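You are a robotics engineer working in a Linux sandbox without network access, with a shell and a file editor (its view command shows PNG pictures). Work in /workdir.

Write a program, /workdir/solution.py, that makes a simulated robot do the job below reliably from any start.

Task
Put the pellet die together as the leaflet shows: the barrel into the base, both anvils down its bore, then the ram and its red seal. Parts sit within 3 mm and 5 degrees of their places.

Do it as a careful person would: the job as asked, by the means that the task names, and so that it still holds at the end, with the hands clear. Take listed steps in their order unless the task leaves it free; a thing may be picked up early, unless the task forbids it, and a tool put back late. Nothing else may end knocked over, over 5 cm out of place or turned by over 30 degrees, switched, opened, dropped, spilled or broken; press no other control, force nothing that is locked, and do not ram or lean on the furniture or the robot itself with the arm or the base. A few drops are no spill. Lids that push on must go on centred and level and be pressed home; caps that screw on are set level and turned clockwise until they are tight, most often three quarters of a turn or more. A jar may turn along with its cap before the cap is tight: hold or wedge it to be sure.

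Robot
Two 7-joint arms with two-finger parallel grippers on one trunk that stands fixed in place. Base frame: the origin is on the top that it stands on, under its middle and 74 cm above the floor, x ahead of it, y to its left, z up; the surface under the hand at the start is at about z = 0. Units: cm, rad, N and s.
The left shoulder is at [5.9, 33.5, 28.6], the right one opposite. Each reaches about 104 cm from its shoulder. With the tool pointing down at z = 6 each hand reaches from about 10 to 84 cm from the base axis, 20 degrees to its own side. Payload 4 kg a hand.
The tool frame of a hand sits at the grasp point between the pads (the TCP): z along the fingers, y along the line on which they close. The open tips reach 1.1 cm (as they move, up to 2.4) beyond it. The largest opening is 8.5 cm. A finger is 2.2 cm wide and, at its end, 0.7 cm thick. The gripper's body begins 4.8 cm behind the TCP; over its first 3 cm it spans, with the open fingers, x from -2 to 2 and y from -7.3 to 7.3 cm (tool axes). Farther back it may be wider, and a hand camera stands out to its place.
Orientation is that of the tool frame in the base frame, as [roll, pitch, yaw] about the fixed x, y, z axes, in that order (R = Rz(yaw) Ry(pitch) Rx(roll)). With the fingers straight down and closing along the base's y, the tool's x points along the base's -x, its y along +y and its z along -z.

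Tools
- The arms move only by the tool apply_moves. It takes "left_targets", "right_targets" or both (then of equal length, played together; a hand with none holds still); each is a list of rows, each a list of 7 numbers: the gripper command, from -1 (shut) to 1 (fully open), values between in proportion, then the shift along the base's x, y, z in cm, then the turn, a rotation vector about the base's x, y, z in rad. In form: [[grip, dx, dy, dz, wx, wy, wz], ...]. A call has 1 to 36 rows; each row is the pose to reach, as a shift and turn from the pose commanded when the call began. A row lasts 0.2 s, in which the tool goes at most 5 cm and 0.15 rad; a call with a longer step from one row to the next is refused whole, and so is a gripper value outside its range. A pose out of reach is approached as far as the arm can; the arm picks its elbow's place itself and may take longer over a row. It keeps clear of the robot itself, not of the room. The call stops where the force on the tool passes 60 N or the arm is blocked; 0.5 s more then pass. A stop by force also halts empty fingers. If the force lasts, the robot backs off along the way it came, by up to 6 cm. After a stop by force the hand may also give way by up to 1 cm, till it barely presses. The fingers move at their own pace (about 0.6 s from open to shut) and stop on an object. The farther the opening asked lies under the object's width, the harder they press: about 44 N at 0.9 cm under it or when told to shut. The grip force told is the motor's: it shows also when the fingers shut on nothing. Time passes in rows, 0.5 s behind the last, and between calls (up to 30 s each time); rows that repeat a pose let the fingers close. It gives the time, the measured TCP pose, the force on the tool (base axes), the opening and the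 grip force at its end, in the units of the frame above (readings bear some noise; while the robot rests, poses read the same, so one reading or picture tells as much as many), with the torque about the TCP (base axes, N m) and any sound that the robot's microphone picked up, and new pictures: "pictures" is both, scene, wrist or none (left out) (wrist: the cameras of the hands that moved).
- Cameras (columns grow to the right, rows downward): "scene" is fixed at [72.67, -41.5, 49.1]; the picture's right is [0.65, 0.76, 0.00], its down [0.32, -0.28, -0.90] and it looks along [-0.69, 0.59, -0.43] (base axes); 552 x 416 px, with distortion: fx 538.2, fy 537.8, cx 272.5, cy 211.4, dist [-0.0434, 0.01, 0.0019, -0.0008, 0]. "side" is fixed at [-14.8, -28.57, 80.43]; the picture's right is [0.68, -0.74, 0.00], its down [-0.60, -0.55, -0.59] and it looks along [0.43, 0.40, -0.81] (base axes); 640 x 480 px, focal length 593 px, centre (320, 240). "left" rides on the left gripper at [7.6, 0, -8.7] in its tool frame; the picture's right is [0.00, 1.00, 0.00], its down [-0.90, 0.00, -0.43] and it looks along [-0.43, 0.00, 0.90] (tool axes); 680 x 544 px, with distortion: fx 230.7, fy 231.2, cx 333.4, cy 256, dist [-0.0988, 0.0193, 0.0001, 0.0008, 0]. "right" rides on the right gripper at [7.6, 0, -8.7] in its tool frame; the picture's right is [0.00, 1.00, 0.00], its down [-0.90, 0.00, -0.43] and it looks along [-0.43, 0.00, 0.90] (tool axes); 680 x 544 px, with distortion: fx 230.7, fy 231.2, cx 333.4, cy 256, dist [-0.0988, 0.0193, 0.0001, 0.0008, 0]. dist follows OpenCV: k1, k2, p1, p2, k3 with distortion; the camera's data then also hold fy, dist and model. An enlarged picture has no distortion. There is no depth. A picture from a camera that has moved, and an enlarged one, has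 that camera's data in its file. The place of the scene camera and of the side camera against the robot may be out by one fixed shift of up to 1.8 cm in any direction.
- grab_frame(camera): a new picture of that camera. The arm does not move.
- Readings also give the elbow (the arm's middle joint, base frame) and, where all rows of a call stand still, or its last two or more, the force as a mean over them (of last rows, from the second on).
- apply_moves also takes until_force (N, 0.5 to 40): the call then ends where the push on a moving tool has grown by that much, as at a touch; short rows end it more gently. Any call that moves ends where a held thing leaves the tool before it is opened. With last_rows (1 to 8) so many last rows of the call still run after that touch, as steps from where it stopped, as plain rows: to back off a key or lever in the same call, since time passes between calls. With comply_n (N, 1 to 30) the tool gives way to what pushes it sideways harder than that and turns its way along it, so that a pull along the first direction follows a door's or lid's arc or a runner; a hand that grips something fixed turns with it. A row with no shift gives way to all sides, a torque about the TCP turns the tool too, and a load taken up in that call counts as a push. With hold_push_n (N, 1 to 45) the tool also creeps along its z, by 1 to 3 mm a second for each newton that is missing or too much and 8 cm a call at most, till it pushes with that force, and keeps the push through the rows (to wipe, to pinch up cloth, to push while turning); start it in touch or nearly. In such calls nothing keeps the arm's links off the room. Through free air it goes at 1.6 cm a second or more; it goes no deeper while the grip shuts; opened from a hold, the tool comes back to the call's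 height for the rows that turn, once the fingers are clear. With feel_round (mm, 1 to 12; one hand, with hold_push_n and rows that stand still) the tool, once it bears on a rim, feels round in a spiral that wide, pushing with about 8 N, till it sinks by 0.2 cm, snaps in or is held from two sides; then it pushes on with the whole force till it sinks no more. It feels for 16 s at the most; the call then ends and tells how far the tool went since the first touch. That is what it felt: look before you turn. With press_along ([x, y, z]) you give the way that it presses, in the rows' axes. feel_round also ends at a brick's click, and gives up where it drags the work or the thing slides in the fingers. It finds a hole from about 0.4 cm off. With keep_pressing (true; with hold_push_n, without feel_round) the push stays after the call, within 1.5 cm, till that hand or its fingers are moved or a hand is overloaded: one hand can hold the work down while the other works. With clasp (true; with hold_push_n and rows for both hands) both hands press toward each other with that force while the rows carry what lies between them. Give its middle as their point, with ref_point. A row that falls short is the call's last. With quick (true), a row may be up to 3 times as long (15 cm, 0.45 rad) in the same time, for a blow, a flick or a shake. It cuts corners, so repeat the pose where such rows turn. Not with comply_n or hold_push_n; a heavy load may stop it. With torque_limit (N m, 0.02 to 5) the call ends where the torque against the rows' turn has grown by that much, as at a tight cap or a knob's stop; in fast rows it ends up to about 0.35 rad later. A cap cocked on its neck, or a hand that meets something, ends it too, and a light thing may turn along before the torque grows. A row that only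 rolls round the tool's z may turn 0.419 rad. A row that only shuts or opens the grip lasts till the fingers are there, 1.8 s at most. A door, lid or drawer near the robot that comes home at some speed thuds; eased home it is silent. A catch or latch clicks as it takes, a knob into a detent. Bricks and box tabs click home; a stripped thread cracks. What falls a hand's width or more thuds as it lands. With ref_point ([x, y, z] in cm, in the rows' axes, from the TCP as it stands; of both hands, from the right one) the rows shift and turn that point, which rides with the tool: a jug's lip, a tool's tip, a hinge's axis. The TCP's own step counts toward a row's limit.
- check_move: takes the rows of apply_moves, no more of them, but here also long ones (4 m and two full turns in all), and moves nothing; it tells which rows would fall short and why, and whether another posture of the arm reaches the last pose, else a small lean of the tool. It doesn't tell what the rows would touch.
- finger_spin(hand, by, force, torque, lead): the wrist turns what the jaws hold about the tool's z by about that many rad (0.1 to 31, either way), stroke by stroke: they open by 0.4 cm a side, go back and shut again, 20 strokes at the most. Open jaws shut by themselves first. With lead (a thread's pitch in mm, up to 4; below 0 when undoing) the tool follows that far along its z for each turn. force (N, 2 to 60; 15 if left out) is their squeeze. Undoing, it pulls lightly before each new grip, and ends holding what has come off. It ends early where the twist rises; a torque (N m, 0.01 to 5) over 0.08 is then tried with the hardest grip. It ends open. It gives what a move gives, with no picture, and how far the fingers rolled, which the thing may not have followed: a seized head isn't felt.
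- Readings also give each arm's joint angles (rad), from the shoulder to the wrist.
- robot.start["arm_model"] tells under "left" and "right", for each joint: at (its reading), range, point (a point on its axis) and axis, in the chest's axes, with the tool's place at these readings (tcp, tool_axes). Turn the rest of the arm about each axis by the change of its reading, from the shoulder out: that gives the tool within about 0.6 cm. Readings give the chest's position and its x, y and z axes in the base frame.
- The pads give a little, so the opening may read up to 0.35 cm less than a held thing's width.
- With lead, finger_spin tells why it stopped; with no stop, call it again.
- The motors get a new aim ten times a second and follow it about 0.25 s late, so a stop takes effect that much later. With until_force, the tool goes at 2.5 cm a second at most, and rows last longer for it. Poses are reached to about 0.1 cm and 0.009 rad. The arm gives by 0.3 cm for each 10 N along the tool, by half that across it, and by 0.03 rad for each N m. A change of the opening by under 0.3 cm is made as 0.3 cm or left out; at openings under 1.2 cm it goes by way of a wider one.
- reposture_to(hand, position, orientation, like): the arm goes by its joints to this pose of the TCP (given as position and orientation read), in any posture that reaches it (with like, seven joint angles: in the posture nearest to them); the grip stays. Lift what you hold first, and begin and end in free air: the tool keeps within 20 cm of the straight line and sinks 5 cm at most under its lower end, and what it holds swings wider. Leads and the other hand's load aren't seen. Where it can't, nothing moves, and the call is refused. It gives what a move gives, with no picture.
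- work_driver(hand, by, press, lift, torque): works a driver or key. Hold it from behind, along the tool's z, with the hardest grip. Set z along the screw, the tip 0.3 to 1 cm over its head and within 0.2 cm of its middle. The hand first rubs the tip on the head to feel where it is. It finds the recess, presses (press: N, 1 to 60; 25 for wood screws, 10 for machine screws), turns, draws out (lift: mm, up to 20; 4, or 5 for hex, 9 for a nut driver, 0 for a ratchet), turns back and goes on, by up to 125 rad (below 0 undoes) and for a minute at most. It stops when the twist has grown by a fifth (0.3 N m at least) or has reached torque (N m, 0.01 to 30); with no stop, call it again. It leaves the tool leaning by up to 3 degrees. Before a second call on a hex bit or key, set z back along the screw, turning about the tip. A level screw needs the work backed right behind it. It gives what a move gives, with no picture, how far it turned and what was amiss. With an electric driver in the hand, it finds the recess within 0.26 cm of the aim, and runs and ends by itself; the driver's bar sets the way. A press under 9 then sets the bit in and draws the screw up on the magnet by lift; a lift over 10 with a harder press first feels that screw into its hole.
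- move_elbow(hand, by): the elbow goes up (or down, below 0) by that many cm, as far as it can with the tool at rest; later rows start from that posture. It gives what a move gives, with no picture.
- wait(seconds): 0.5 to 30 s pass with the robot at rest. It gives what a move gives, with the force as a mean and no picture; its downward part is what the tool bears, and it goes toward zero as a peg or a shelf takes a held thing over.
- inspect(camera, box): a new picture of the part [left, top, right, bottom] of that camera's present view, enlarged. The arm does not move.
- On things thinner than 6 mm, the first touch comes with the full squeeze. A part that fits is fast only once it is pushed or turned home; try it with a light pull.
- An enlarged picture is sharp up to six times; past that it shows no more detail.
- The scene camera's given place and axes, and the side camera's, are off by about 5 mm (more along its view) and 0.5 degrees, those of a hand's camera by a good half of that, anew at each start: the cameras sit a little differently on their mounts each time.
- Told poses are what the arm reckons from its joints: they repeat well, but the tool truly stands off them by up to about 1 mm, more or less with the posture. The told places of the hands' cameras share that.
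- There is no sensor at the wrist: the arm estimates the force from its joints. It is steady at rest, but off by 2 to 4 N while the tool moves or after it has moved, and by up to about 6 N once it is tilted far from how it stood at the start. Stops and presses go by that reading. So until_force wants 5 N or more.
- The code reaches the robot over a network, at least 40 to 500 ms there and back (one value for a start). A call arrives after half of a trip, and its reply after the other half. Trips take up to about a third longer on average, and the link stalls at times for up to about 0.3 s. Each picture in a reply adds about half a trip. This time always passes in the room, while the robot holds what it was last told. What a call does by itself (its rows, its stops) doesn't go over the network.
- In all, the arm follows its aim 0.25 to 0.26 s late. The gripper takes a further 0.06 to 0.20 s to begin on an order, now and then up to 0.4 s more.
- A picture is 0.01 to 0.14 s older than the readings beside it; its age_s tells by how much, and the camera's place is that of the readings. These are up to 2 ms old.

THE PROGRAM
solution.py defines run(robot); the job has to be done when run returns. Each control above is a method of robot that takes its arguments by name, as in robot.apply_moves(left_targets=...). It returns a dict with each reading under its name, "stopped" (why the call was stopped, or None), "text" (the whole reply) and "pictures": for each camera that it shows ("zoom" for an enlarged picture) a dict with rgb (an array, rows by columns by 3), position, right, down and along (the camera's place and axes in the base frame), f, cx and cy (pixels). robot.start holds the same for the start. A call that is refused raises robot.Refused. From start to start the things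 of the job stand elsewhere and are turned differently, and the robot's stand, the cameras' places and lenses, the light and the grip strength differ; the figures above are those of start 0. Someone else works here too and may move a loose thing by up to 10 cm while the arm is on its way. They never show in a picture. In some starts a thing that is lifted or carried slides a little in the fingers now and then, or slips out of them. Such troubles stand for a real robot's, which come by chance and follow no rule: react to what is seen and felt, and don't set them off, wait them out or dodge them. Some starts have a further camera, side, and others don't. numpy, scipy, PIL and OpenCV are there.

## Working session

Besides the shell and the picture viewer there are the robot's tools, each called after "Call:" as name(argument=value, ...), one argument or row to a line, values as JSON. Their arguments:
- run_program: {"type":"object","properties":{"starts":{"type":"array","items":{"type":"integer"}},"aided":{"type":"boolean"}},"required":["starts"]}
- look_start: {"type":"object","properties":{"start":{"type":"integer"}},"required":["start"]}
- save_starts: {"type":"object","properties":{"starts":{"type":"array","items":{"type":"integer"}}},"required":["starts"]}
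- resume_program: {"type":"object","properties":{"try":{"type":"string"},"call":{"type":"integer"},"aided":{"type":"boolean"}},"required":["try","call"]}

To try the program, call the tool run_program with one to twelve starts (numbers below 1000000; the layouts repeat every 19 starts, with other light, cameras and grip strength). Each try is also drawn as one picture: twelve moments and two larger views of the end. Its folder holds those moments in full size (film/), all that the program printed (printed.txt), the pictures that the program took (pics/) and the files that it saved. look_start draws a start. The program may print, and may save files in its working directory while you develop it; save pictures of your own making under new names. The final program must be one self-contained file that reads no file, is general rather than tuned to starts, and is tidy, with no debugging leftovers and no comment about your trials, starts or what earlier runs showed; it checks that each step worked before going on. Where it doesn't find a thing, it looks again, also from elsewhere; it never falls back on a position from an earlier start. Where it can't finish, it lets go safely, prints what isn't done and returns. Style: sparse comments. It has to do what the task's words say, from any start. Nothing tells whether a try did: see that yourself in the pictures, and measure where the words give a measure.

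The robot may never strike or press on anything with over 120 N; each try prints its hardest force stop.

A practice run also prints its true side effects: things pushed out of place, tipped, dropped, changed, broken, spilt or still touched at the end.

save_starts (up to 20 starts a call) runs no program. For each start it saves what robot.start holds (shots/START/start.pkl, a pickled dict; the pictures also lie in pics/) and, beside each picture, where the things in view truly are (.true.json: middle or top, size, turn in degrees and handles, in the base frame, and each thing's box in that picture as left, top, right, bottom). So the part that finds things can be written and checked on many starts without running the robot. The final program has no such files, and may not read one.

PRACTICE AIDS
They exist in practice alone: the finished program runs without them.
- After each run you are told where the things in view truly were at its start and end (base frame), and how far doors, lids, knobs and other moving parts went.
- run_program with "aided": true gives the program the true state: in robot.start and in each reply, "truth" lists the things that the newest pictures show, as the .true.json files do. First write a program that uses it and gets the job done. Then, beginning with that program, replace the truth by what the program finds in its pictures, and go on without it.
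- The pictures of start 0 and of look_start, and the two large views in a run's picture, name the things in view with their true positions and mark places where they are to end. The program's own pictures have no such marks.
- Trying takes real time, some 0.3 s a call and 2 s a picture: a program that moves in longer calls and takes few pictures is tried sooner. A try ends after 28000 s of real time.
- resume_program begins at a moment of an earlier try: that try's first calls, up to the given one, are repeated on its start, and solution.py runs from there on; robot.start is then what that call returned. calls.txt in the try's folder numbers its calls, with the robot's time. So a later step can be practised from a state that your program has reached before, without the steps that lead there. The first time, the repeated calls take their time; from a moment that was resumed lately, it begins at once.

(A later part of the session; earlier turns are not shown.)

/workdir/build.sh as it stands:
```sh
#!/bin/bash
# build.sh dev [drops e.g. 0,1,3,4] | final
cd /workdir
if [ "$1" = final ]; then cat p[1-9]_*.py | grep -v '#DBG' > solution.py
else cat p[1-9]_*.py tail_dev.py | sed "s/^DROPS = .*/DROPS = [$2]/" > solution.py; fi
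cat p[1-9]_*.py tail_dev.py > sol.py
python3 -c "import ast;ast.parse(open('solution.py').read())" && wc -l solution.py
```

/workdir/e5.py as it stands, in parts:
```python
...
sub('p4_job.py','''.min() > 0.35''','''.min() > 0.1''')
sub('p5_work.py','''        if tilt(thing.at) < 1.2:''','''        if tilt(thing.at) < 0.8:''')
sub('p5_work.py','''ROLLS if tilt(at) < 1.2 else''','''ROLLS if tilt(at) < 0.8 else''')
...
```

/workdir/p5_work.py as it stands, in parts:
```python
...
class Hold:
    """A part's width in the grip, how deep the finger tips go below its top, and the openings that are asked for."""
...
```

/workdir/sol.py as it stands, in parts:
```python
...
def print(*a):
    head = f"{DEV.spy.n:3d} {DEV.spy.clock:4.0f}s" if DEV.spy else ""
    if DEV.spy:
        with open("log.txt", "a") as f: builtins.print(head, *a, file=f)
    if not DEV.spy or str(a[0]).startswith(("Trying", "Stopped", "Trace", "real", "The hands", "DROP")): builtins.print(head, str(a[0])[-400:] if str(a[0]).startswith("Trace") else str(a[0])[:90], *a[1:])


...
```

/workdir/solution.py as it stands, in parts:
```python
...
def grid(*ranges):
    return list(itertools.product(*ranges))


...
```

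```bash
cd /workdir && sed -n 900,1440p solution.py
```

```text
        sense = np.sign(self.robot.start["arm_model"][self.side]["axis"][-1][2])
        turn = -0.5 * sense * self["joint angles"][-1]
        self.move(pose(self.aim[:3, 3], turn * UP) @ shifted(self.aim, -self.aim[:3, 3]))
        if self["joint angles"][1] < 0:
            self.move(shifted(self.aim, 6 * UP))
            with suppress(self.robot.Refused):
                self.swing_to(self.aim)

    def swing_to(self, tool):
        """Go by the joints into the posture with the elbow up."""
        angles = Rotation.from_matrix(tool[:3, :3]).as_euler("xyz")
        self.reading = self.robot.reposture_to(hand=self.side, position=tool[:3, 3].tolist(),
                                               orientation=angles.tolist(), like=ELBOW_UP)
        self.aim, self.trail = self.measured(), []

    def follow(self, legs):
        self.trail = legs[0][-1:]
        for i, leg in enumerate(legs):
            if gap(self.aim, leg[-1]) > 0.3 or swing_between(self.aim, leg[-1]) > 0.01:
                self.move(*leg)
            self.trail += leg * (i > 0)

    def retrace(self, solids):
        """Go back along the last way as far as that is still free; tells whether the hand moved."""
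        trail, self.trail = self.trail[::-1], []
        trail = list(itertools.dropwhile(lambda m: m[2, 3] < self.aim[2, 3] - 0.5, trail))
        path = list(itertools.takewhile(lambda m: clearances(apply(m, self.cloud()), solids, 1).min() > 0.05,
                                        densified([self.aim] + trail, 1.5, 0.1)))
        if path:
            self.move(*path)
        return bool(path)

    def reposture(self, solids):
        """Rise clear of the table and go to the rest by the joints."""
        rise = densified([self.aim, shifted(self.aim, max(0, self.rest[2, 3] - self.aim[2, 3]) * UP)], 2, 1)
        self.play(itertools.takewhile(lambda m: clearances(apply(m, self.cloud()), solids, 1).min() > 0.05, rise), 3)
        if self.measured()[2, 3] < 22:
            raise Setback(f"the {self.side} arm finds no way out")
        self.swing_to(self.rest)

    def grip(self, width):
        if width != self.width:
            self.width = width
            self.reading = self.robot.apply_moves(**self.rows([self.aim] * 2))


# ---------------------------------------------------------------- the bench

SEEN = 0.33
RECESS, BARREL_TOP = 1.6, 5.6
LODGED = BARREL_TOP - 0.45
SPOTS = np.array(grid(np.arange(-14, 82, 2.0), np.arange(-70, 71, 2.0), (0.6,)))
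# The angles at which a part may be propped on the holder's rim: standing, and lying.
LEANS = {BASE: (), BARREL: (0.28,), ANVIL: (), RAM: (), SEAL: (0.4, 0.62)}
SLOPES = {BASE: (), BARREL: (0.22, 0.34, 0.46), ANVIL: (), RAM: (0.15, 0.2, 0.25), SEAL: ()}


@dataclass(eq=False)
class Thing:
    """A part on the bench; `seat` is the height of its middle in the finished die."""
    part: Part
    seat: float
    at: np.ndarray = None
    last: np.ndarray = None
    entered: bool = False
    seated: bool = False
    fell: bool = False
    attempts: int = 0
    rejections: int = 0
    decoys: list = field(default_factory=list)

    def lose(self, near=None):
        self.last = near if near is not None else self.last if self.at is None else self.at[:3, 3]
        self.at, self.entered = None, False

    def reject(self):
        """A place that has misled twice is passed over in later searches."""
        self.decoys.append(self.at[:3, 3])
        self.rejections += 1
        self.lose()


def resting_poses(part, fallen):
    if fallen:
        return [pose((part.radius + 0.4) * UP, np.pi / 2 * hinge) for hinge in circle(32)[:16]]
    upright = pose((0, 0, part.height / 2 + {BASE: 0, RAM: HOLDER.top}.get(part, 0.4)))
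    leaning = [pose(part.middle_height(lean) * UP, lean * hinge) for lean, hinge in grid(LEANS[part], circle(12))]
    return [upright] + leaning


class Bench:
    """What is known of the things on the table, and the ways of finding it out."""

    def __init__(self, robot):
        self.robot = robot
        self.hands = [Hand(robot, side) for side in ("left", "right")]
        self.base = Thing(BASE, 1.2, seated=True)
        self.pieces = [Thing(BARREL, 3.6), Thing(ANVIL, 2.1), Thing(ANVIL, 3.1), Thing(RAM, 6.5), Thing(SEAL, 6.1)]
        self.holder = self.leaflet = self.nipple = None
        self.holder_rank = self.leaflet_rank = 0.0

    # ---- model

    def other(self, hand):
        return self.hands[hand is self.hands[0]]

    def loose(self):
        return [t for t in self.pieces if not t.seated and t not in [h.load for h in self.hands]]

    def layers(self, extra=()):
        return [(t.part, t.seat - self.base.seat) for t in [self.base, *self.pieces]
                if (t.seated or t in extra) and t.part is not ANVIL]

    def die_pose(self, height):
        return pose((*self.base.at[:2, 3], self.base.at[2, 3] - self.base.seat + height))

    def standing(self, but=()):
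        """The solids of the parts, the robot's own fixed parts and the leaflet."""
        solids = [t.part.solid.placed(t.at) for t in self.loose() if t.at is not None and t not in but]
        if self.base.at is not None and self.base not in but:
            solids += [part.solid.placed(shifted(self.base.at, z * UP)) for part, z in self.layers()]
        if self.leaflet is not None:
            solids.append(LEAFLET.placed(self.leaflet))
        return solids + POST + [s for hand in self.hands for s in hand.column()]

    def screens(self, hand, *but):
        holder = list(HOLDER.solids(self.holder)) if self.holder is not None and HOLDER not in but else []
        return self.standing(but) + holder + hand.screens()

    def obstacles(self, hand, *but):
        return self.fixtures(*but) + self.other(hand).links()

    def fixtures(self, *but):
        """All that stays in a hand's way when the other arm has made room."""
        solids = [TABLE] + self.standing(but)
        if self.holder is not None:
            solids += HOLDER.solids(self.holder)
        if self.base.at is not None and self.base not in but:
            low, middle, high = (self.die_pose(z)[:3, 3] for z in (0, 1.2, 1.8))
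            if self.nipple is None:
                solids.append(rod(low, high, 5.7))
            else:
                solids.append(rod(middle, middle + 5.8 * self.nipple, 0.75, 8))
        return solids

    def from_die(self, points):
        return np.inf if self.base.at is None else np.linalg.norm((points - self.base.at[:3, 3])[..., :2], axis=-1)

    def ledges(self):
        """The heights and radii of the places on the die where a part may come to rest."""
        if not self.pieces[0].seated:
            return [(BASE.height, BASE.radius), (RECESS, BARREL.radius)]
        return [(BASE.height, BASE.radius), (BARREL_TOP, BARREL.radius), (LODGED, 0.5)]

    def floors(self, point):
        """The heights on which a part at `point` may rest."""
        outside, _ = HOLDER.rim(self.holder, point)
        ledges = [height for height, radius in self.ledges() if self.from_die(point) < radius + 1]
        return [0.0] * int(outside > -2.5) + [HOLDER.top] * int(outside < 1.5) + ledges

    def can_rest(self, part, at, floor):
        outside, _ = HOLDER.rim(self.holder, at[:3, 3])
        off_axis, lean = self.from_die(at[:3, 3]), tilt(at)
        if floor > HOLDER.top:
            return off_axis < dict(self.ledges())[floor] and (floor in (RECESS, LODGED) or not 0.08 < lean < 1.3)
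        if floor == HOLDER.top:
            return outside < 0.5 and not 0.08 < lean < 1.3
        if 0.08 < lean < 1:
            return abs(outside) < part.radius + 0.6
        over = HOLDER.headroom(self.holder, apply(at, part.flank))
        if 1 <= lean < 1.47 and abs(over) < 0.35:
            return True
        half_width = part.radius if lean < 1 else min(part.radius, part.height / 2)
        return not 1 <= lean < 1.3 and min(outside, off_axis - BASE.radius) > half_width - 0.3 and over > -0.35

    # ---- measuring

    def shape(self, thing, lying=False):
        """The base is measured together with all that is seated in it."""
        if thing is self.base:
            return Stack(self.layers())
        return Polished(thing.part) if lying and thing.part is not SEAL else thing.part

    def stances(self, view, part, rough):
        """The ways in which a part that is roughly so placed may rest: (axis, floor, play of the axis)."""
        middle, floors = rough[:3, 3], self.floors(rough[:3, 3])
        outside, away = HOLDER.rim(self.holder, middle)
        stances = [(upward(rough), floor, 0.05) for floor in floors if tilt(rough) > 0.08]
        if tilt(rough) < 0.8:
            stances += [(UP, floor, 0.002) for floor in floors]
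        if tilt(rough) < 0.8 and abs(outside) < part.radius + 0.6:
            stances += [(np.cos(lean) * UP + np.sin(lean) * away, 0.0, 0.08) for lean in LEANS[part]]
        if part is ANVIL or (part is not SEAL and tilt(rough) > 0.8):
            way, sight = view.streak_way(middle, 0.6 * part.radius), unit(view.eye - middle)
            stances += [(way, floor, 0.03) for floor in floors]
            stances += [(unit(sight + k * way), LODGED, 0.1) for k in (-2.4, -1, 1, 2.4) if LODGED in floors]
            inward = -np.sign(way @ away) * way
            stances += [(unit(inward + np.tan(s) * UP), 0.0, 0.03) for s in SLOPES[part] if abs(outside) < part.extent]
        return stances

    def doubt(self, view, part, at):
        """What speaks against a fit: only the seal is red, no part is brass, and a hole looks like an end face."""
        face = at[:3, 3] + part.height / 2 * at[2, 2] * at[:3, 2]
        ring = face + 0.575 * (part.radius + 0.65) * circle(12) @ at[:3, :3].T
        red = np.median(view.sample(view.redness, ring)) > 0.12
        brass = part is ANVIL and np.median(view.sample(view.warmth, at[:3, 3] + 0.3 * circle(12))) > 0.3
        if brass or red != (part is SEAL):
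            return 1.0
        holes = [apply(self.holder, HOLDER.socket + HOLDER.socket_top * UP)]
        if self.pieces[0].seated and self.base.at is not None:
            holes.append(self.die_pose(BARREL_TOP)[:3, 3])
        on_hole = any(np.linalg.norm(view.on_plane(view.project(face), hole[2]) - hole) < 0.45 for hole in holes)
        return (on_hole and part.radius < 1) * (0.42 if tilt(at) < 0.5 else 0.08)

    def evidence(self, view, part, at, screens):
        """How well the picture bears the pose out. The flanks of lying steel mirror the table and hardly show."""
        lying = tilt(at) > 0.7 and part is not SEAL
        score = agreement(view, part, at, screens, lacking=0.3 if lying or part is RAM else 0.1)
        if lying:
            sideways = 1 - (unit(view.eye - at[:3, 3]) @ at[:3, 2]) ** 2
            score += 0.5 * sideways * (min(sheen(view, part, at), 0.65) - score)
        return score - self.doubt(view, part, at)

    def settle(self, view, part, guess, screens, fell=True):
        """Fit a loose part near `guess`, resting on what lies under it, and on its side mainly if it fell."""
        window = max(3, 0.2 * view.scale(guess[:3, 3]))
        rough, _ = best_fit(view, part, nudged(guess, 0.15), [0.6, 0.6, 0.3] + [0.08] * 3, window, screens=screens)
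        options = []
        for axis, floor, play in self.stances(view, part, rough):
            anchor = part.height / 2 * (min(axis[2], upward(rough)[2]) > 0.7)
            start = along((0, 0, 0), axis)
            height = floor + part.middle_height(tilt(start)) + anchor * axis[2]
            start[:3, 3] = view.on_plane(view.project(rough[:3, 3] + anchor * upward(rough)), height)[0] - anchor * axis
            for near in [start] if anchor else nudged(start, 0.2):
                at, _ = fit(view, part, near, [0.5, 0.5, 0.05, play, play, play], 0.6 * window + 1.5, screens)
                score = self.evidence(view, part, at, screens) - 0.15 * (not fell and tilt(at) > 0.8)
                upright = score > SEEN and tilt(at) < 0.02
                options.append((score + 0.06 * upright + 0.25 * self.can_rest(part, at, floor), score, at))
        _, score, at = max(options, key=lambda o: o[0])
        return at, score

    def gauge(self, hand, thing, view, guess):
        """The thing's pose near `guess`, and how well it matches."""
        screens = self.screens(hand, thing)
        if thing is not self.base:
            return self.settle(view, thing.part, guess, screens, thing.fell)
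        return best_fit(view, self.shape(thing), nudged(pose((*guess[:2, 3], thing.seat)), 0.15),
                        [1, 1, 0.08, 0.002, 0.002, 0.002], max(3, 0.3 * view.scale(guess[:3, 3])), screens=screens)

    def examine(self, hand, thing, guess=None):
        """Measure the thing in an enlarged picture; tells whether it is there."""
        guess = thing.at if guess is None else guess
        middle = guess[:3, 3] + (thing is self.base) * 0.6 * self.layers()[-1][1] * UP
        view = hand.zoom(middle, thing.part.extent + 0.8)
        fits = [self.gauge(hand, thing, view, guess)]
        if fits[0][1] < 0.45:
            def near(points):
                return np.linalg.norm(points - guess[:3, 3], axis=1) < 2

            lying, hinge = tilt(guess) > 1, unit(np.cross(UP, guess[:3, 2]))
            rests = [shifted(guess, -guess[:3, 3] * [1, 1, 0])] + resting_poses(thing.part, lying)
            rests += [pose(thing.part.middle_height(np.pi / 2 - s) * UP, (np.pi / 2 - s) * side * hinge)
                      for s, side in grid(SLOPES[thing.part] * int(lying), (1, -1))]
            guesses = search(view, self.shape(thing, lying), rests, near, thing.part, 4)
            fits += [self.gauge(hand, thing, view, g) for g in guesses]
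        at, score = max(fits, key=lambda f: f[1])
        if score <= SEEN or not self.vacant(thing, at):
            return False
        if thing is self.base and ((nipple := find_nipple(view, at)) is not None or thing.at is None):
            self.nipple = nipple
        thing.at = at
        return True

    def vacant(self, thing, at):
        """Whether no other known thing takes up that place."""
        others = self.standing([thing] + self.pieces * (thing is self.base))
        return clearances(at[None, :3, 3], others, 1).min() > 0.1

    def glance(self, hand):
        """Take a wide picture and bring the holder and the leaflet up to date."""
        view = hand.look()
        self.read_furniture(view, self.screens(hand, HOLDER), 2)
        return view

    def read_furniture(self, view, screens, trust):
        at, score = find_leaflet(view)
        if score > 3.3 - 0.3 * trust and score + trust > self.leaflet_rank:
            self.leaflet, self.leaflet_rank = at, score + trust
        at, score = find_holder(view, screens)
        if score and self.holder_rank > 2 and swing_between(at, self.holder) > np.pi / 2:
            at = at if share_in_view(view, HOLDER, at, screens) > 0.8 else at @ pose(turn=np.pi * UP)
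        if self.holder is not None and share_in_view(view, HOLDER, self.holder, screens) > 0.45:
            kept, kept_score = fit_holder(view, self.holder, screens)
            if kept_score + 0.05 * (self.holder_rank > 2) > score:
                at, score = kept, kept_score
        if score > SEEN and (trust or score > self.holder_rank):
            self.holder, self.holder_rank = at, score + trust

    # ---- searching

    def odds(self, things):
        """For each of the table's spots, how likely it is that one of the missing things lies there."""
        def around(centre, spread):
            return np.exp(-np.linalg.norm((SPOTS - centre)[:, :2], axis=1) / spread) / spread ** 2

        odds = 0.0
        for thing in things:
            if thing.last is None:
                odds += around(self.holder[:3, 3], 14 if thing is self.base else 6)
            else:
                odds += around(thing.last, 5) + 0.1 * around(thing.last, 15) + 0.1 * around(self.holder[:3, 3], 7)
        return odds * np.all([solid.distance(SPOTS) > 0 for solid in self.standing()], 0)

    def tiles(self, hand, odds):
        """Enlarged pictures of the likeliest spots in view, whose odds then fall."""
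        wide = hand.expected_view()
        pixels, ranges = wide.project(SPOTS), np.linalg.norm(SPOTS - wide.eye, axis=1)
        shown = wide.inside(pixels) & (ranges < 60) & ~hidden_by(self.screens(hand, HOLDER), wide.eye, SPOTS - 0.4 * UP)
        least = 0.02 * odds.sum()
        for _ in range(8):
            best = np.argsort(-odds * shown)[:150]
            halves = wide.size[1] * np.clip([wide.scale(p) / 42 for p in SPOTS[best]], 1 / 12, 1 / 3)
            apart = np.max(np.abs(pixels[best, None] - pixels) * wide.size[1] / wide.size, 2)
            covers = (apart < 0.88 * halves[:, None]) & shown
            i = np.argmax(covers @ odds)
            if covers[i] @ odds <= least:
                return
            odds[covers[i]] *= 0.08
            yield hand.enlarge(pixels[best[i]], halves[i])

    def comb(self, hand, view, thing, fallen):
        """Search one picture for the thing."""
        part, screens = thing.part, self.screens(hand, thing, HOLDER, *self.pieces * (thing is self.base))
        if part is not RAM:
            screens.append(HOLDER.solids(self.holder)[1])

        def wanted(points):
            large = part.radius * view.f[0] > 9 * np.linalg.norm(points - view.eye, axis=1)
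            misled = sum((np.linalg.norm(points - decoy, axis=1) < 1.2 for decoy in thing.decoys), 0)
            lettered = fallen & HOLDER.on_label(self.holder, points)
            return large & (misled < 2) & ~lettered & ~hidden_by(screens, view.eye, points + 0.3 * UP)

        if part is SEAL and view.redness.max() < 0.15:
            return False
        shape, rests = self.shape(thing, fallen), resting_poses(part, fallen)
        guesses = search(view, shape, rests, wanted, part, 6)
        for height, radius in self.ledges()[:2] if thing.fell else ():
            raised = [shifted(rest, (height - 0.4) * UP) for rest in rests]
            guesses += search(view, shape, raised, lambda p: wanted(p) & (self.from_die(p) < radius), part, 2)
        fits = [self.gauge(hand, thing, view, guess) for guess in guesses]
        tried = []
        for at, score in sorted(fits, key=lambda f: -f[1]):
            shown = share_in_view(view, self.shape(thing), at, screens) > 0.55 and self.vacant(thing, at)
            if score > SEEN - 0.03 and shown and len(tried) < 2 and all(gap(at, t) > 1 for t in tried):
                if self.examine(hand, thing, at):
                    return True
                tried.append(at)
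        return False

    def scan(self, hand, things, odds):
        """Search from where the hand is for the things whose places aren't known: standing, then lying."""
        views = itertools.chain([self.glance(hand)], self.tiles(hand, odds))
        shots = itertools.tee((view.picture, view.frame) for view in views)
        socket = pose(apply(self.holder, HOLDER.socket + (HOLDER.top + RAM.height / 2) * UP))
        for thing in things:
            if thing.part is RAM and thing.at is None and flat_gap(socket, hand.aim) < 25:
                self.examine(hand, thing, socket)
        for lying in (False, True):
            for view in itertools.starmap(View, shots[lying]):
                sought = [t for t in things if t.at is None and (t.fell or not lying)]
                for thing in sorted(sought, key=lambda t: -t.part.radius):
                    self.comb(hand, view, thing, lying)
                if all(t.at is not None for t in sought):
                    break

    def review(self, hand, target):
        """Check that what lies round the target is still where it was, and find what isn't."""
        wide = self.glance(hand)
        for thing in [self.base, *self.loose()]:
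            if thing.at is None or thing is target:
                continue
            shown = share_in_view(wide, self.shape(thing), thing.at, self.screens(hand, thing))
            if flat_gap(thing.at, hand.aim) > 20 or shown < 0.7:
                continue
            if self.gauge(hand, thing, wide, thing.at)[1] < 0.25 and not self.examine(hand, thing):
                before = thing.at
                thing.lose()
                self.scan(hand, [thing], self.odds([thing]))
                if thing.at is None:
                    thing.at = before


# ---------------------------------------------------------------- the job

@dataclass
class Hold:
    """A part's width in the grip, how deep the finger tips go below its top, and the openings that are asked for."""
    span: float
    depth: float
    open: float
    shut: float = 0.0


# For each part a hold with room to spare and one for cramped places.
# The seal is only just pinched: squeezed oval, it would cock on the ram.
HOLDS = {BARREL: (Hold(4.0, 2.0, 5.6), Hold(4.0, 1.4, 4.7)),
         ANVIL: (Hold(1.3, 0.5, 3.0), Hold(1.3, 0.42, 2.0)),
         RAM: (Hold(1.3, 1.6, 3.0), Hold(1.3, 1.3, 2.0)),
         SEAL: (Hold(2.6, 0.7, 4.2, 2.44), Hold(2.6, 0.55, 3.2, 2.44))}
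MOUTHS = {BARREL: BASE.height, ANVIL: BARREL_TOP, RAM: BARREL_TOP, SEAL: 9.4}
ROLLS = np.arange(24) * np.pi / 12
SQUASHES = (0, 0.016, 0.032, 0.05, 0.075)
GRIP_LEANS = (0, 0.15, -0.15, 0.3, -0.3, 0.45, -0.45, 0.6)
CLASP_LEANS = (0, 0.25, -0.25, 0.55, -0.55, 0.85, -0.85)
PRESS_LEANS = (0, 0.06, -0.06, 0.12, -0.12, 0.2, -0.2)
SAFE_HEIGHT = 37.0
ATTEMPTS, REJECTIONS = 45, 10


class Unfinished(Exception):
    """The job can't be taken further."""


@dataclass
class Site:
    """Where a part is set: the place of its middle, and the height of the face that it enters."""
    middle: np.ndarray
    mouth: float
    entry: float

    def release(self, part, held):
        """Where the part's middle is when it is home or the finger tips meet the face; None if too high."""
        tips = apply(np.linalg.inv(held), finger_solids(2 * part.radius)[0].corners)[:, 2].min()
        height = max(self.middle[2], self.mouth - tips + 0.04)
        return None if self.mouth - (height - part.height / 2) < self.entry else np.array([*self.middle[:2], height])


def held_pose(part, lean, depth, width, offset):
    """The part's pose in a tool that leans about its closing line.

    The part's axis crosses the pads' ends `depth` below its top, and `offset` from their middle
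    toward the corner that leads.
    """
    turn = DOWN @ pose(turn=lean * Y)
    crossing = apply(turn, (offset if lean < 0 else -offset, 0, tip_reach(width)))
    return np.linalg.inv(shifted(turn, (part.height / 2 - depth) * UP - crossing))


@lru_cache
def clasps(part):
    """(flaw, tool pose, hold) for the grips from above on a part that lies along x, the soundest first."""
    r, h, found = part.radius, part.height / 2, []
    flanks, faces = np.outer(np.linspace(0.1 - h, h - 0.1, 21), X), (r - 0.1) * circle(24)[:, ::-1]
    kinds = [(hold, yaw, h + 0.3, flanks) for hold, yaw in grid(HOLDS[part], (0, np.pi))]
    kinds += [(Hold(2 * h, 0, 2 * h + spare), side * np.pi / 2, 0.8, faces) for spare, side in grid((1.4, 0.7), (1, -1))]
    if part is ANVIL:
        kinds += [(Hold(1.35, 0, 2.3), k * np.pi / 8, 0.6, 0 * flanks) for k in range(16) if k % 4]
    for hold, yaw, stretch, contacts in kinds:
        tip = tip_reach(hold.span)
        for lean, offset, sink in grid(CLASP_LEANS, (0, 0.5, -0.5, 1, -1), (0.8, 0.5, -0.45)):
            tool = tool_pose((0, 0, 0), yaw, lean * Y) @ pose((offset * stretch, 0, -tip))
            lowest = apply(tool, finger_solids(hold.span)[0].corners)[:, 2].min()
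            tool = shifted(tool, -(lowest + min(sink * r, 1)) * UP)
            x, _, z = apply(np.linalg.inv(tool), [0 * X, *contacts]).T
            insets = np.minimum(np.minimum(PAD_HALF - np.abs(x), tip - z), 0.5)
            flaw = 2 * abs(lean) + 16 * (0.5 - insets.max()) + 2 * (0.5 - insets[0]) + 0.8 * hold.span
            if insets.max() > 0.2:
                found.append((flaw + 2 * (hold.open - hold.span < 1) + 5 * (not contacts.any()), tool, hold))
    return sorted(found, key=lambda clasp: clasp[0])


def righted(tool, held, middle):
    """The tool pose nearest to `tool` that holds the part upright at `middle`."""
    now = tool @ held
    return pose(middle) @ np.linalg.inv(along(now[:3, 3], now[:3, 2])) @ tool


class Job(Bench):
    """The moves: looking, picking, seating and pressing."""

    def __init__(self, robot):
        super().__init__(robot)
        self.bore_probed = False

    # ---- getting about

    def effort(self, hand, tools, width, solids):
        """The cost of working in these poses; infinite if out of reach or too tight."""
        cost = max(hand.strain(tool) for tool in tools) + 1.5 * tilt(tools[0]) ** 2
        if cost == np.inf:
            return cost
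        room = np.min([clearances(apply(tool, hand_cloud(width)), solids, 1.6) for tool in tools], 0)
        return cost + 0.5 * np.sum(1.6 / room - 1) if room.min() > 0.08 else np.inf

    def way(self, hand, goal, onward=()):
        """Legs to the goal that are clear of the room and that the arm can go through, or None."""
        lowest = 12.0 if flat_gap(hand.aim, goal) > 8 else 0.0
        legs = hand.route(goal, self.obstacles(hand), lowest)
        return legs if legs and hand.reaches(*legs, onward or [goal]) else None

    def park(self, hand):
        while gap(hand.aim, hand.rest) > 3:
            if legs := self.way(hand, hand.rest):
                return hand.follow(legs)
            if not hand.retrace(self.obstacles(hand)):
                return hand.reposture(self.obstacles(hand))

    def first_open(self, options):
        """The cheapest (cost, hand, poses, ...) option whose poses the arm can go through, and the way there."""
        options = sorted((o for o in options if o[0] < np.inf), key=lambda o: o[0])
        for _ in range(2):
            refused = {option[1]: [] for option in options}
            for option in options:
                _, hand, poses, *_ = option
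                alike = (swing_between(p, poses[0]) < 0.3 and abs(tilt(p) - tilt(poses[0])) < 0.1
                         for p in refused[hand])
                if len(refused[hand]) >= 14 or any(alike):
                    continue
                self.park(self.other(hand))
                onward = [m for a, b in zip(poses, poses[1:]) for m in hand.crossing(a, b, gap(a, b) > 10)[::-2][::-1]]
                if legs := self.way(hand, poses[0], onward):
                    return option, legs
                refused[hand].append(poses[0])
            astray = [hand for hand in refused if gap(hand.aim, hand.rest) > 3]
            if not astray:
                break
            for hand in astray:
                if hand.load:
                    hand.retrace(self.obstacles(hand))
                else:
                    self.park(hand)
        return None, None

    def visit(self, spot, distance, across=(0, 0, 0), odds=None, leans=(0, 0.25, -0.25, 0.5, -0.5)):
        """Bring a hand's camera over the spot, its picture's width along `across` if given."""
        near = np.linalg.norm(SPOTS - spot, axis=1) < 11
        weights = np.ones(near.sum()) if odds is None else odds[near]
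        weights = weights / (weights.sum() + 1e-12)
        screens, options = self.standing(), []
        for hand in [h for h in self.hands if h.load] or self.hands:
            solids = self.obstacles(hand)
```

```bash
cd /workdir && sed -n 1440,1976p solution.py
```

```text
            solids = self.obstacles(hand)
            for yaw, lean in grid(ROLLS[::2], leans):
                tool = tool_pose((0, 0, 0), yaw, lean * Y)
                tool[:3, 3] = spot - distance * tool[:3, 2] - apply(tool, hand.mount[:3, 3])
                if self.leaflet is None:
                    tool = backed(tool, max(0, SAFE_HEIGHT - 3 - tool[2, 3]) / -tool[2, 2])
                hidden = hidden_by(screens, apply(tool, hand.mount[:3, 3]), SPOTS[near]) @ weights
                cost = self.effort(hand, [tool], FULL_WIDTH, solids) + 3 * lean ** 2 + 8 * hidden
                cost += gap(hand.aim, tool) / 40 + 0.1 * swing_between(hand.aim, tool)
                cost += max(0, 8 - wrist_of(tool)[0]) / 6 + 2 * (tool[:3, 0] @ across) ** 2
                options.append((cost, hand, [tool]))
        option, legs = self.first_open(options)
        if option is None:
            return None
        option[1].follow(legs)
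        return option[1]

    # ---- finding

    def survey(self):
        for name, picture in self.robot.start["pictures"].items():
            self.read_furniture(View(picture), (), 2 * (name in ("left", "right")))
        for hand in self.hands:
            hand.move(shifted(hand.aim, max(0, SAFE_HEIGHT - hand.aim[2, 3]) * UP))
            hand.calibrate()
            hand.unwind()
            self.glance(hand)
        for spot in grid((22, 50), (0, 30, -30), (0,)):
            if self.holder is None and (hand := self.visit(np.array(spot, float), 45)):
                self.glance(hand)
        if self.holder is None:
            raise Unfinished("the parts holder wasn't found")
        if hand := self.visit(self.holder[:3, 3], 38, self.holder[:3, 0]):
            self.scan(hand, [self.base, *self.pieces], self.odds(self.pieces))
        for side in (1, -1):
            spot = apply(self.holder, (-10, 10 * side, 0))
            if self.leaflet_rank < 4.6 and (hand := self.visit(spot, 42, self.holder[:3, 1])):
                self.glance(hand)
        self.find([self.base])
        self.find(self.pieces, looks=3, needed=False)

    def find(self, things, looks=16, needed=True):
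        """Look at one place after another, the likeliest first, for those that aren't known."""
        missing = [t for t in things if t.at is None]
        odds = self.odds(missing) if missing else None
        for i in range(looks):
            if all(t.at is not None for t in missing):
                break
            if i == 3 and missing[0] is not self.base:
                missing[0].fell = True
            if i == looks // 2 and needed:
                missing[0].decoys.clear()
                odds = np.sqrt(odds * self.odds(missing))
            best = np.argsort(-odds)[:300]
            discs = np.linalg.norm(SPOTS[best, None] - SPOTS, axis=2) < 11
            disc = discs[np.argmax(discs @ odds)]
            spot = odds[disc] @ SPOTS[disc] / odds[disc].sum()
            if hand := self.visit(spot, 32, odds=odds):
                self.scan(hand, missing, odds)
            odds[disc] *= 0.6
        lacking = [t.part.name for t in missing if t.at is None]
        if lacking and needed:
            raise Unfinished(f"the {lacking[0]} wasn't found")
        return not lacking

    def track_die(self, hand):
        if not self.examine(hand, self.base):
            self.base.lose()
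            self.scan(hand, [self.base], self.odds([self.base]))
            raise Setback("the die isn't where it was")

    # ---- picking

    def die_site(self, thing):
        mouth = MOUTHS[thing.part]
        if thing.part is SEAL:
            return Site(self.die_pose(mouth + 0.3)[:3, 3], mouth, 0.1)
        floor = mouth - 0.2 if thing.part is ANVIL else thing.seat
        return Site(self.die_pose(floor)[:3, 3], self.die_pose(mouth)[2, 3], 0.28)

    def socket_site(self):
        return Site(apply(self.holder, HOLDER.socket + (HOLDER.top + RAM.height / 2) * UP), HOLDER.socket_top, 0.5)

    def spare_sites(self, thing):
        if thing.part is RAM:
            return [self.socket_site()]
        return [Site(spot + thing.part.height / 2 * UP, 0.0, -0.85) for spot in self.free_spots(thing)]

    def free_spots(self, thing):
        """Places on the table with room round them, which both arms reach; the best first."""
        solids = self.standing([thing]) + list(HOLDER.solids(self.holder))
        ends = self.base.at[:3, 3] * [1, 1, 0], self.holder[:3, 3] * [1, 1, 0]
        offsets = [0 * X, *4 * circle(6), *8 * circle(10), *12 * circle(14)]
        ranked, spots = [], []
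        for t, offset in grid((0.2, 0.5, 0.8), offsets):
            spot = t * ends[0] + (1 - t) * ends[1] + offset
            room = clearances(spot + np.outer((0.5, 10), UP), solids, 7).min()
            strain = sum(min(h.strain(tool_pose(spot, bearing(spot - h.shoulder))), 2) for h in self.hands)
            ranked.append((strain - room + np.linalg.norm(offset) / 6, room, spot))
        for _, room, spot in sorted(ranked, key=lambda r: r[0]):
            if room > thing.part.extent + 1 and all(np.linalg.norm(spot - other) > 5 for other in spots):
                spots.append(spot)
        return spots[:6]

    def placings(self, hand, part, held, width, site, solids):
        """(cost, tool pose) for each way of bringing the held part to the site."""
        middle = site.release(part, held)
        if middle is None:
            return []
        hover = self.hover(part, site, middle) * UP
        tools = [pose(middle, roll * UP) @ np.linalg.inv(held) for roll in ROLLS]
        costs = [self.effort(hand, [shifted(t, 0.6 * UP), shifted(t, hover), backed(t, 6)], width, solids)
                 for t in tools]
        return [(cost, tool) for cost, tool in zip(costs, tools) if cost < np.inf]

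    @staticmethod
    def hover(part, site, middle):
        return site.mouth + part.height / 2 + 1.6 - middle[2]

    @staticmethod
    def grips(part, lying, cramped):
        """(lean, the part's pose in the tool) for each grip in which the part can be set upright."""
        depth = HOLDS[part][cramped].depth
        if lying:
            leans = (0.55, 0.7, 0.85, 1.0, 1.15, -0.55, -0.7, -0.85, -1.0) if cramped else (0.7, 0.85, -0.7)
            kinds = [(lean, min(0.8, (part.radius - 0.17) / np.cos(lean) - PAD_HALF)) for lean in leans]
            depth = max(depth - 0.15, 0.6)
        elif cramped:
            below = part.height - depth - 0.15
            kinds = [(lean, offset) for lean in GRIP_LEANS + (-0.6, 0.75, -0.75, 0.9, -0.9)
                     for offset in (0.8, max(-0.6, PAD_HALF - below / (abs(np.sin(lean)) + 0.01)))]
        else:
            kinds = [(lean, 0.8 * bool(lean)) for lean in GRIP_LEANS]
        return [(lean, held_pose(part, lean, depth, 2 * part.radius, offset)) for lean, offset in kinds]

    @staticmethod
    def lifted(part, tool):
        return shifted(tool, (4.0 if part is RAM else 2.0) * UP)

    def takings(self, hand, part, at, held, width, solids):
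        """(cost, tool poses) for each way of getting the part into this grip."""
        turns = grid([at], ROLLS)
        if tilt(at) > 0.8:
            turns = [(end, bearing(end[2, :2]) + roll) for end, roll in grid((at, at @ DOWN), (0, np.pi))]
        ways = []
        for end, roll in turns:
            tool = end @ pose(turn=roll * UP) @ np.linalg.inv(held)
            poses = [backed(tool, 5), tool, self.lifted(part, tool)]
            if (cost := self.effort(hand, poses, width, solids)) < np.inf:
                top = apply(end, part.radius * circle(8) + part.height / 2 * UP)
                ways.append((cost + 4 * hidden_by(solids, apply(tool, hand.mount[:3, 3]), top).mean(), poses))
        return ways

    def pick(self, thing):
        """Take the part in a grip that suits the die, or else in one that lets it be set down in a better place."""
        part, solids = thing.part, self.fixtures(thing)

        @lru_cache
        def grips(cramped):
            return [(hand, lean, held, self.takings(hand, part, thing.at, held, HOLDS[part][cramped].open, solids))
                    for hand, (lean, held) in grid(self.hands, self.grips(part, tilt(thing.at) > 0.8, cramped))]

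        def options(site, cramped):
            hold = HOLDS[part][cramped]
            for hand, lean, held, picks in grips(cramped):
                places = self.placings(hand, part, held, hold.open, site, solids) if picks else []
                extra = 5 * lean ** 2 + 0.3 * (lean != 0) + 0.5 * (gap(hand.aim, hand.rest) < 3) + 3 * cramped
                for cost, poses in picks if places else []:
                    total, place = min(((c + 0.1 * abs(hand.twist(p) - hand.twist(poses[1])), p) for c, p in places),
                                       key=lambda p: p[0])
                    total += cost + extra + 0.1 * abs(hand.twist(poses[0]) - hand.twist(hand.aim))
                    yield total, hand, poses + [shifted(place, 3 * UP), place], held, hold

        for site in (self.die_site(thing), *self.spare_sites(thing)):
            roomy = list(options(site, False))
            option, legs = self.first_open([o for o in roomy if o[0] < 6])
            if option is None:
                option, legs = self.first_open([o for o in roomy if o[0] >= 6] + list(options(site, True)))
            if option:
                self.seize(thing, option, legs)
                self.check_load(option[1])
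                return option[1]
        if tilt(thing.at) > 0.8 and self.draw_out(thing):
            raise Setback("it needs another grip")
        thing.reject()
        raise Setback("no grip reaches it")

    def berths(self, thing):
        """(cost, pose with x along the part) for lying in the open so that it can be stood up from there."""
        part, width, solids = thing.part, HOLDS[thing.part][0].open, self.fixtures(thing)
        sites = [self.die_site(thing), *self.spare_sites(thing)]
        grips = [(hand, held) for hand, (_, held) in grid(self.hands, self.grips(part, True, True))
                 if any(self.placings(hand, part, held, width, site, solids) for site in sites)]
        berths = []
        for rank, spot in enumerate(self.free_spots(thing)):
            lying = [along(spot + part.radius * UP, heading(yaw)) for yaw in ROLLS[:12]]
            costs = np.array([min([25] + [cost + 5 * tilt(held) ** 2 for hand, held in grips
                                          for cost, _ in self.takings(hand, part, at, held, width, solids)])
                              for at in lying])
            spread = costs + (np.roll(costs, 1) + np.roll(costs, -1)) / 4
            cost, yaw = spread.min() + 1.5 * rank + 20 * (flat_gap(lying[0], thing.at) < 3), ROLLS[spread.argmin()]
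            if costs.min() < 25:
                berths += [(cost, pose(spot + (part.radius + 2) * UP, (yaw + turn) * UP)) for turn in (0, np.pi)]
        return berths

    def draw_out(self, thing):
        """Take a lying part from above and lay it in the open, turned for a better grip; tells whether a hand can."""
        part, axis, solids = thing.part, thing.at[:3, 2], self.fixtures(thing)
        here = pose(thing.at[:3, 3], bearing(axis) * UP) @ pose(turn=-np.arcsin(axis[2]) * Y)
        berths, options = self.berths(thing), []

        def layings(hand, grip, hold):
            goals = [(cost, berth @ grip) for cost, berth in berths]
            return [(cost + self.effort(hand, [goal, shifted(goal, -1.5 * UP), backed(goal, 4)], hold.open, solids),
                     hand, [goal]) for cost, goal in goals]

        for (flaw, grip, hold), hand in grid(clasps(part), self.hands):
            poses = [backed(here @ grip, 5), here @ grip, self.lifted(part, here @ grip)]
            if len(options) < 120 and (cost := self.effort(hand, poses[1:2], hold.span, solids)) < np.inf:
                if (cost := max(cost, self.effort(hand, poses, hold.open, solids))) < np.inf:
                    cost += flaw + min([np.inf] + [laying[0] for laying in layings(hand, grip, hold)]) / 4
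                    options.append((cost, hand, poses, np.linalg.inv(poses[1]) @ thing.at, hold))
        option, legs = self.first_open(options)
        if option:
            _, hand, (_, grasp, _), _, hold = option
            try:
                self.seize(thing, option, legs)
                hand.follow(self.first_open(layings(hand, np.linalg.inv(here) @ grasp, hold))[1] or [[hand.aim]])
            finally:
                self.put_down(hand)
        return option is not None

    def seize(self, thing, option, legs):
        """Close in on the part by sight, shut the fingers on it and lift it."""
        _, hand, (_, grasp, *_), held, hold = option
        hand.grip(hold.open)
        hand.follow(legs)
        if hand.mount_score < 0.7:
            hand.calibrate()
            hand.grip(hold.open)
        self.review(hand, thing)
        for short in (1.0, 0.0):
            before = thing.at
            if not self.examine(hand, thing) and (short or tilt(before) < 0.8):
                thing.reject()
                raise Setback("it isn't where it was")
            axis = thing.at[:3, 2] * np.sign(thing.at[:3, 2] @ before[:3, 2])
            grasp = pose(thing.at[:3, 3], np.cross(before[:3, 2], axis)) @ pose(-before[:3, 3]) @ grasp
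            tight = self.effort(hand, [grasp], hold.open, self.obstacles(hand, thing)) == np.inf
            if tight or gap(before, thing.at) > 1.5 or axis @ before[:3, 2] < np.cos(0.25):
                raise Setback("it lies otherwise than was thought")
            if short:
                hand.move(backed(grasp, 4), backed(grasp, short), step=1.0, until_force=12)
        hand.move(grasp, step=0.3, until_force=12)
        hand.grip(hold.shut)
        if abs(hand["opening"] - hold.span) > 0.4:
            hand.grip(hold.open)
            hand.move(backed(hand.aim, 5))
            thing.fell = True
            thing.reject()
            raise Setback("the fingers missed it")
        hand.load, hand.held, hand.hold = thing, held, hold
        hand.move(self.lifted(thing.part, hand.aim), step=0.8)

    def sight_load(self, hand):
        """Measure how the part sits in the fingers; tells whether it was seen.

        One picture tells little about distance, so a slide is sought along the plumb line first.
        """
        part = hand.load.part
        view = hand.zoom((hand.aim @ hand.held)[:3, 3], part.extent + 0.5)
        pinch = pose((part.height - hand.hold.depth) / 2 * UP)
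        forms = [Squeezed(part, hand.held[1, :3], loss) for loss in SQUASHES] if part is SEAL else [part]
        shapes = [Stack([(form, -pinch[2, 3])]) for form in forms]
        expected, closing = hand.aim @ hand.held @ pinch, hand.aim[:3, 1]
        centre, level = expected[:3, 3], unit(np.cross(closing, UP))
        plumb, fingers = np.cross(level, closing), hand.fingers()
        options = dict(screens=fingers + self.standing(), prior=expected, window=0.12 * view.scale(centre),
                       axes=np.column_stack([level, closing, plumb]))
        guesses = nudged(expected, 0.08, [level, plumb])
        sigma = [0.03 if part is SEAL else 0.08, 0.03, 0.1, 0.004, 0.03, 0.004]
        at, score, shape = max(((*best_fit(view, s, guesses, sigma, **options), s) for s in shapes), key=lambda r: r[1])
        small = view.shrunk(14 / view.scale(centre))
        for enough, aside, play in ((0.45, [0], 0.04), (0.36, np.arange(-0.6, 0.7, 0.15), 1)):
            if score < enough or (gap(at, expected) > 0.15 and play < 1):
                guesses = [pose(centre + x * level + z * plumb, turn * closing) @ pose(-centre) @ expected
                           for x, z, turn in grid(aside, np.arange(-2.4, 0.8, 0.15), np.arange(-0.6, 0.7, 0.15))]
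                guesses = sorted(guesses, key=lambda g: -agreement(small, shape, g, fingers))[:10]
                slid, slid_score = best_fit(view, shape, [at] + guesses, [play, 0.03, 1, 0.004, 0.5, 0.004], **options)
                if slid_score > score + 0.08:
                    at, score = slid, slid_score
        at = at @ np.linalg.inv(pinch)
        if score > 0.28:
            hand.held = np.linalg.inv(hand.aim) @ at
        return score > 0.28

    def check_load(self, hand, look=True):
        thing = hand.load
        if hand["opening"] < hand.hold.span - 0.5 or (look and not self.sight_load(hand) and thing.part is SEAL):
            thing.lose((hand.aim @ hand.held)[:3, 3])
            hand.load, thing.fell = None, True
            thing.entered = thing.part in (RAM, SEAL) and self.from_die(thing.last) < 5
            hand.grip(hand.hold.open)
            raise Setback("it slipped from the fingers")

    # ---- seating

    def carry(self, hand, site):
        """Bring the held part over the site; tells whether this grip allows that."""
        part, options = hand.load.part, []
        for cost, tool in self.placings(hand, part, hand.held, hand.hold.open, site, self.obstacles(hand)):
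            above = shifted(tool, self.hover(part, site, (tool @ hand.held)[:3, 3]) * UP)
            options.append((cost + 0.15 * abs(hand.twist(tool) - hand.twist(hand.aim)), hand, [above, tool]))
        option, legs = self.first_open(options)
        if option:
            hand.follow(legs)
        return option is not None

    def lower(self, hand, site, feel):
        """Lower the held part into the site; returns how far it stays above its place."""
        part = hand.load.part
        middle = site.release(part, hand.held)
        if middle is None:
            raise Setback("it has shifted in the fingers")
        goal = righted(hand.aim, hand.held, middle)
        entry = site.mouth + part.height / 2 - middle[2]
        hand.move(shifted(goal, (max(entry, 0) + 0.45) * UP), step=0.5, until_force=12)
        press = 0.4 if part in (BARREL, RAM) and site.mouth else 0.0

        def shortfall():
            self.check_load(hand)
            return (hand.aim @ hand.held)[2, 3] - middle[2]

        hand.play([shifted(goal, -press * UP)], 0.12, until_force=8)
        short = shortfall()
        if feel and short > max(0.2, entry - 0.25):
            hand.play([hand.aim] * 2, 1, hold_push_n=8, feel_round=4, press_along=[0, 0, -1])
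            short = shortfall()
        if press and 0.2 < short < entry - 0.25:
            hand.play([shifted(hand.aim, -(short + 1.0) * UP)], 0.12, until_force=30)
            short = shortfall()
        return short

    def release(self, hand):
        thing = hand.load
        thing.at, hand.load = hand.aim @ hand.held, None
        hand.grip(hand.hold.open)
        hand.move(backed(hand.aim, 6), step=1.0)

    def put_down(self, hand):
        """Lower what the hand holds till it meets what lies under it, and let go."""
        if hand.load:
            self.check_load(hand, look=False)
            hand.play([shifted(hand.aim, -(hand.aim @ hand.held)[2, 3] * UP)], 0.15, until_force=8)
            self.release(hand)

    def set_aside(self, hand):
        thing = hand.load
        site = next((site for site in self.spare_sites(thing) if self.carry(hand, site)), None)
        if site is None:
            raise Unfinished(f"the {thing.part.name} can't be set down")
        self.review(hand, None)
        self.check_load(hand)
        site = self.socket_site() if thing.part is RAM else site
        if self.lower(hand, site, True) > 0.5:
            hand.move(shifted(hand.aim, 2 * UP), step=0.5)
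            raise Setback("it can't be set down there")
        self.release(hand)

    def insert(self, hand):
        thing = hand.load
        if not self.carry(hand, self.die_site(thing)):
            self.set_aside(hand)
            raise Setback("it needs another grip")
        for attempt in range(4):
            self.track_die(hand)
            self.check_load(hand)
            site = self.die_site(thing)
            above = righted(hand.aim, hand.held, np.array([*site.middle[:2], site.mouth + thing.part.height / 2 + 1.2]))
            if flat_gap(above, hand.aim) < 0.6 and swing_between(above, hand.aim) < 0.08:
                short = self.lower(hand, site, attempt > 0 and thing.part is not SEAL)
                if thing.part is RAM and short < -0.25 and self.bore_is_deeper(hand):
                    hand.move(shifted(hand.aim, 5 * UP), step=0.5)
                    self.pieces[2].seated, self.pieces[2].fell = False, True
                    self.pieces[2].lose(self.base.at[:3, 3])
                    raise Setback("an anvil is missing from the bore")
                if short < (0.3 if thing.part is SEAL else 0.2):
                    thing.entered = True
                    return self.release(hand)
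            hand.move(above, step=0.5)
        self.set_aside(hand)
        raise Setback("it doesn't go in")

    def bore_is_deeper(self, hand):
        hand.play([shifted(hand.aim, -0.8 * UP)], 0.12, until_force=8)
        self.check_load(hand)
        return (hand.aim @ hand.held)[2, 3] < self.die_pose(hand.load.seat - 0.6)[2, 3]

    def face_die(self, hand):
        """A hand that sees the die at a slant: from straight above, the bore's mouth looks like an end face."""
        top = self.die_pose(BARREL_TOP)[:3, 3]
        if hand is None or unit(hand.expected_view().eye - top)[2] > np.cos(0.22):
            hand = self.visit(top, 27, leans=(0.35, -0.35, 0.55, -0.55))
        if hand is None:
            raise Setback("no camera gets near the die")
        self.track_die(hand)
        return hand

    def on_axis(self, hand, thing, heights):
        """The part's pose on the die's axis near one of the heights, or None."""
        part = thing.part
        view = hand.zoom(self.die_pose(np.mean(heights))[:3, 3], part.extent + 0.5 + np.ptp(heights) / 3)
        screens, window = self.screens(hand, thing), 0.12 * view.scale(self.die_pose(heights[0])[:3, 3])
        guesses = [self.die_pose(z) for z in heights]
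        at, score = best_fit(view, part, guesses, [0.06, 0.06, 0.3, 0.03, 0.03, 0.03], window, screens=screens)
        if score < 0.6 and part is not ANVIL:
            cocked = [shifted(guess, 0.1 * way) @ pose(turn=0.15 * np.cross(UP, way))
                      for guess, way in grid((at, guesses[-1]), circle(8))]
            at, score = best_fit(view, part, [at] + cocked, [0.15, 0.15, 0.3, 0.1, 0.1, 0.1], window, screens=screens)
        return at if score > (0.5 if part is ANVIL else SEEN) and flat_gap(at, self.base.at) < 0.45 else None

    def press(self, thing):
        """Push a part that stands proud home with the finger tips; if these lean, they cock it."""
        part, width = thing.part, 1.7 if thing.part.bore else 0.0
        floor = MOUTHS[ANVIL] - 0.45 if part is ANVIL else thing.seat
        travel = thing.at[2, 3] - self.die_pose(floor)[2, 3]
        solids, options = self.fixtures(thing, self.base), []
        for hand, lean, roll in grid(self.hands, PRESS_LEANS, ROLLS):
            held = held_pose(part, lean, 0, width, min(8 * abs(lean), PAD_HALF + 0.15))
            tool = self.die_pose(floor) @ pose(turn=roll * UP) @ np.linalg.inv(held)
            poses = [shifted(tool, (travel + 1.8) * UP), tool]
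            cost = self.effort(hand, poses, width, solids) + 100 * abs(lean)
            cost += gap(hand.aim, tool) / 30 + 0.2 * swing_between(hand.aim, tool)
            options.append((cost, hand, poses, held))
        option, legs = self.first_open(options)
        if option is None:
            raise Setback("no hand reaches to press it")
        _, hand, _, held = option
        hand.grip(width)
        hand.follow(legs)
        self.track_die(hand)
        goal = righted(hand.aim, held, self.die_pose(floor)[:3, 3])
        hand.move(shifted(goal, (travel + 0.7) * UP), step=0.4, until_force=12)
        hand.play([shifted(goal, -0.3 * UP)], 0.12, until_force=35)
        for _ in range(16):
            short = hand.measured()[2, 3] - goal[2, 3]
            firm = hand["contact_force"][2] > (25 if short < 0.15 else 44)
            if firm or short < -0.6 or hand.play([shifted(hand.aim, -0.3 * UP)], 0.12):
                break
        thing.at = self.die_pose(floor)
        hand.move(shifted(hand.aim, (travel + 4.5) * UP), step=0.8)
        return hand

    def confirm(self, hand, thing):
        """See that the part is home, pressing it there if it stands proud."""
        part = thing.part
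        proud = MOUTHS[part] + part.height / 2
        heights = np.arange(BARREL_TOP - 0.25 if part is ANVIL else thing.seat, proud + 0.1, 0.25)
        for presses in range(3):
            hand = self.face_die(self.press(thing) if presses else hand)
            at = self.on_axis(hand, thing, heights)
            if part is ANVIL:
                home = at is None or at[2, 3] < MOUTHS[ANVIL] - 0.3
            else:
                limit = 0.3 if presses else 0.2
                home = at is not None and gap(at, self.die_pose(thing.seat)) < limit and tilt(at) < 0.08
            if home:
                thing.seated = True
                return
            if at is None:
                break
            thing.at = at
        if at is None or part is not SEAL:
            thing.lose(self.base.at[:3, 3])
            thing.fell = True
        raise Setback("it isn't home")

    # ---- the whole job

    def step(self, thing):
        hand = next((h for h in self.hands if h.load), None)
        if hand:
            self.check_load(hand)
        self.find([self.base])
        if hand and hand.load is not thing:
            return self.set_aside(hand)
        if not thing.entered:
            if hand is None and self.fell_in(thing):
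                thing.seated = True
                return
            if hand is None:
                self.find([thing])
                hand = self.pick(thing)
            self.bore_probed |= thing.part is RAM
            self.insert(hand)
        self.confirm(hand, thing)
        print(f"The {thing.part.name} is in place.")

    def fell_in(self, thing):
        """Whether an anvil that was lost over the bore lies nowhere near; the ram's depth then tells for sure."""
        if thing.part is not ANVIL or self.bore_probed or thing.at is not None or thing.last is None:
            return False
        return flat_gap(pose(thing.last), self.base.at) < 1 and not self.find([thing], looks=2, needed=False)

    def assemble(self):
        self.survey()
        while thing := next((t for t in self.pieces if not t.seated), None):
            thing.attempts += 1
            if thing.attempts > ATTEMPTS or thing.rejections > REJECTIONS:
                raise Unfinished(f"the {thing.part.name} failed too often")
            try:
                self.step(thing)
            except (Setback, self.robot.Refused) as trouble:
                print(f"Trying the {thing.part.name} again: {trouble}.")

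    def stand_clear(self):
        for hand in self.hands:
            try:
                if hand.load:
                    self.set_aside(hand)
            except (Setback, Unfinished, self.robot.Refused):
                with suppress(Setback):
                    self.put_down(hand)
            self.park(hand)


def run(robot):
    job = Job(robot)
    try:
        job.assemble()
    except Exception as trouble:
        left = ", ".join(t.part.name for t in job.pieces if not t.seated)
        print(f"Stopped: {trouble}. Not in place: {left}.")
    try:
        job.stand_clear()
    except Exception as trouble:
        print(f"The hands aren't parked: {trouble}.")
```

```bash
cd /workdir && python3 - <<'E'
import re
s=open('p5_work.py').read()
old="    kinds += [(Hold(2 * h, 0, 2 * h + spare), side * np.pi / 2, 0.8, faces) for spare, side in grid((1.4, 0.7), (1, -1))]\n"
new="    kinds += [(Hold(2 * h, 0, 2 * h + spare), side * np.pi / 2, 0.8, faces)\n              for spare, side in grid((1.4, 0.7), (1, -1))]\n"
assert old in s
open('p5_work.py','w').write(s.replace(old,new))
E
./build.sh final; awk 'length>120 {print FILENAME": "FNR": "length}' solution.py
python3 - <<'E'
import ast,re,collections
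src=open('/workdir/solution.py').read()
t=ast.parse(src)
names=collections.Counter(re.findall(r'[A-Za-z_][A-Za-z_0-9]*',src))
defs=set()
for n in ast.walk(t):
    if isinstance(n,(ast.FunctionDef,ast.ClassDef)): defs.add(n.name)
    if isinstance(n,ast.Name) and isinstance(n.ctx,ast.Store): defs.add(n.id)
    if isinstance(n,ast.Attribute) and isinstance(n.ctx,ast.Store): defs.add(n.attr)
    if isinstance(n,ast.alias): defs.add(n.asname or n.name)
print([d for d in defs if names[d]<2])
# unused locals
for f in ast.walk(t):
    if isinstance(f,ast.FunctionDef):
        st=set(n.id for n in ast.walk(f) if isinstance(n,ast.Name) and isinstance(n.ctx,ast.Store))|set(a.arg for a in f.args.args)
        ld=set(n.id for n in ast.walk(f) if isinstance(n,ast.Name) and isinstance(n.ctx,ast.Load))
        u=st-ld-{'_','self'}
        if u: print(f.name,u)
E
cp solution.py bak/final_031.py
```

```text
1977 solution.py
['__getitem__']
edges {'eye'}
```

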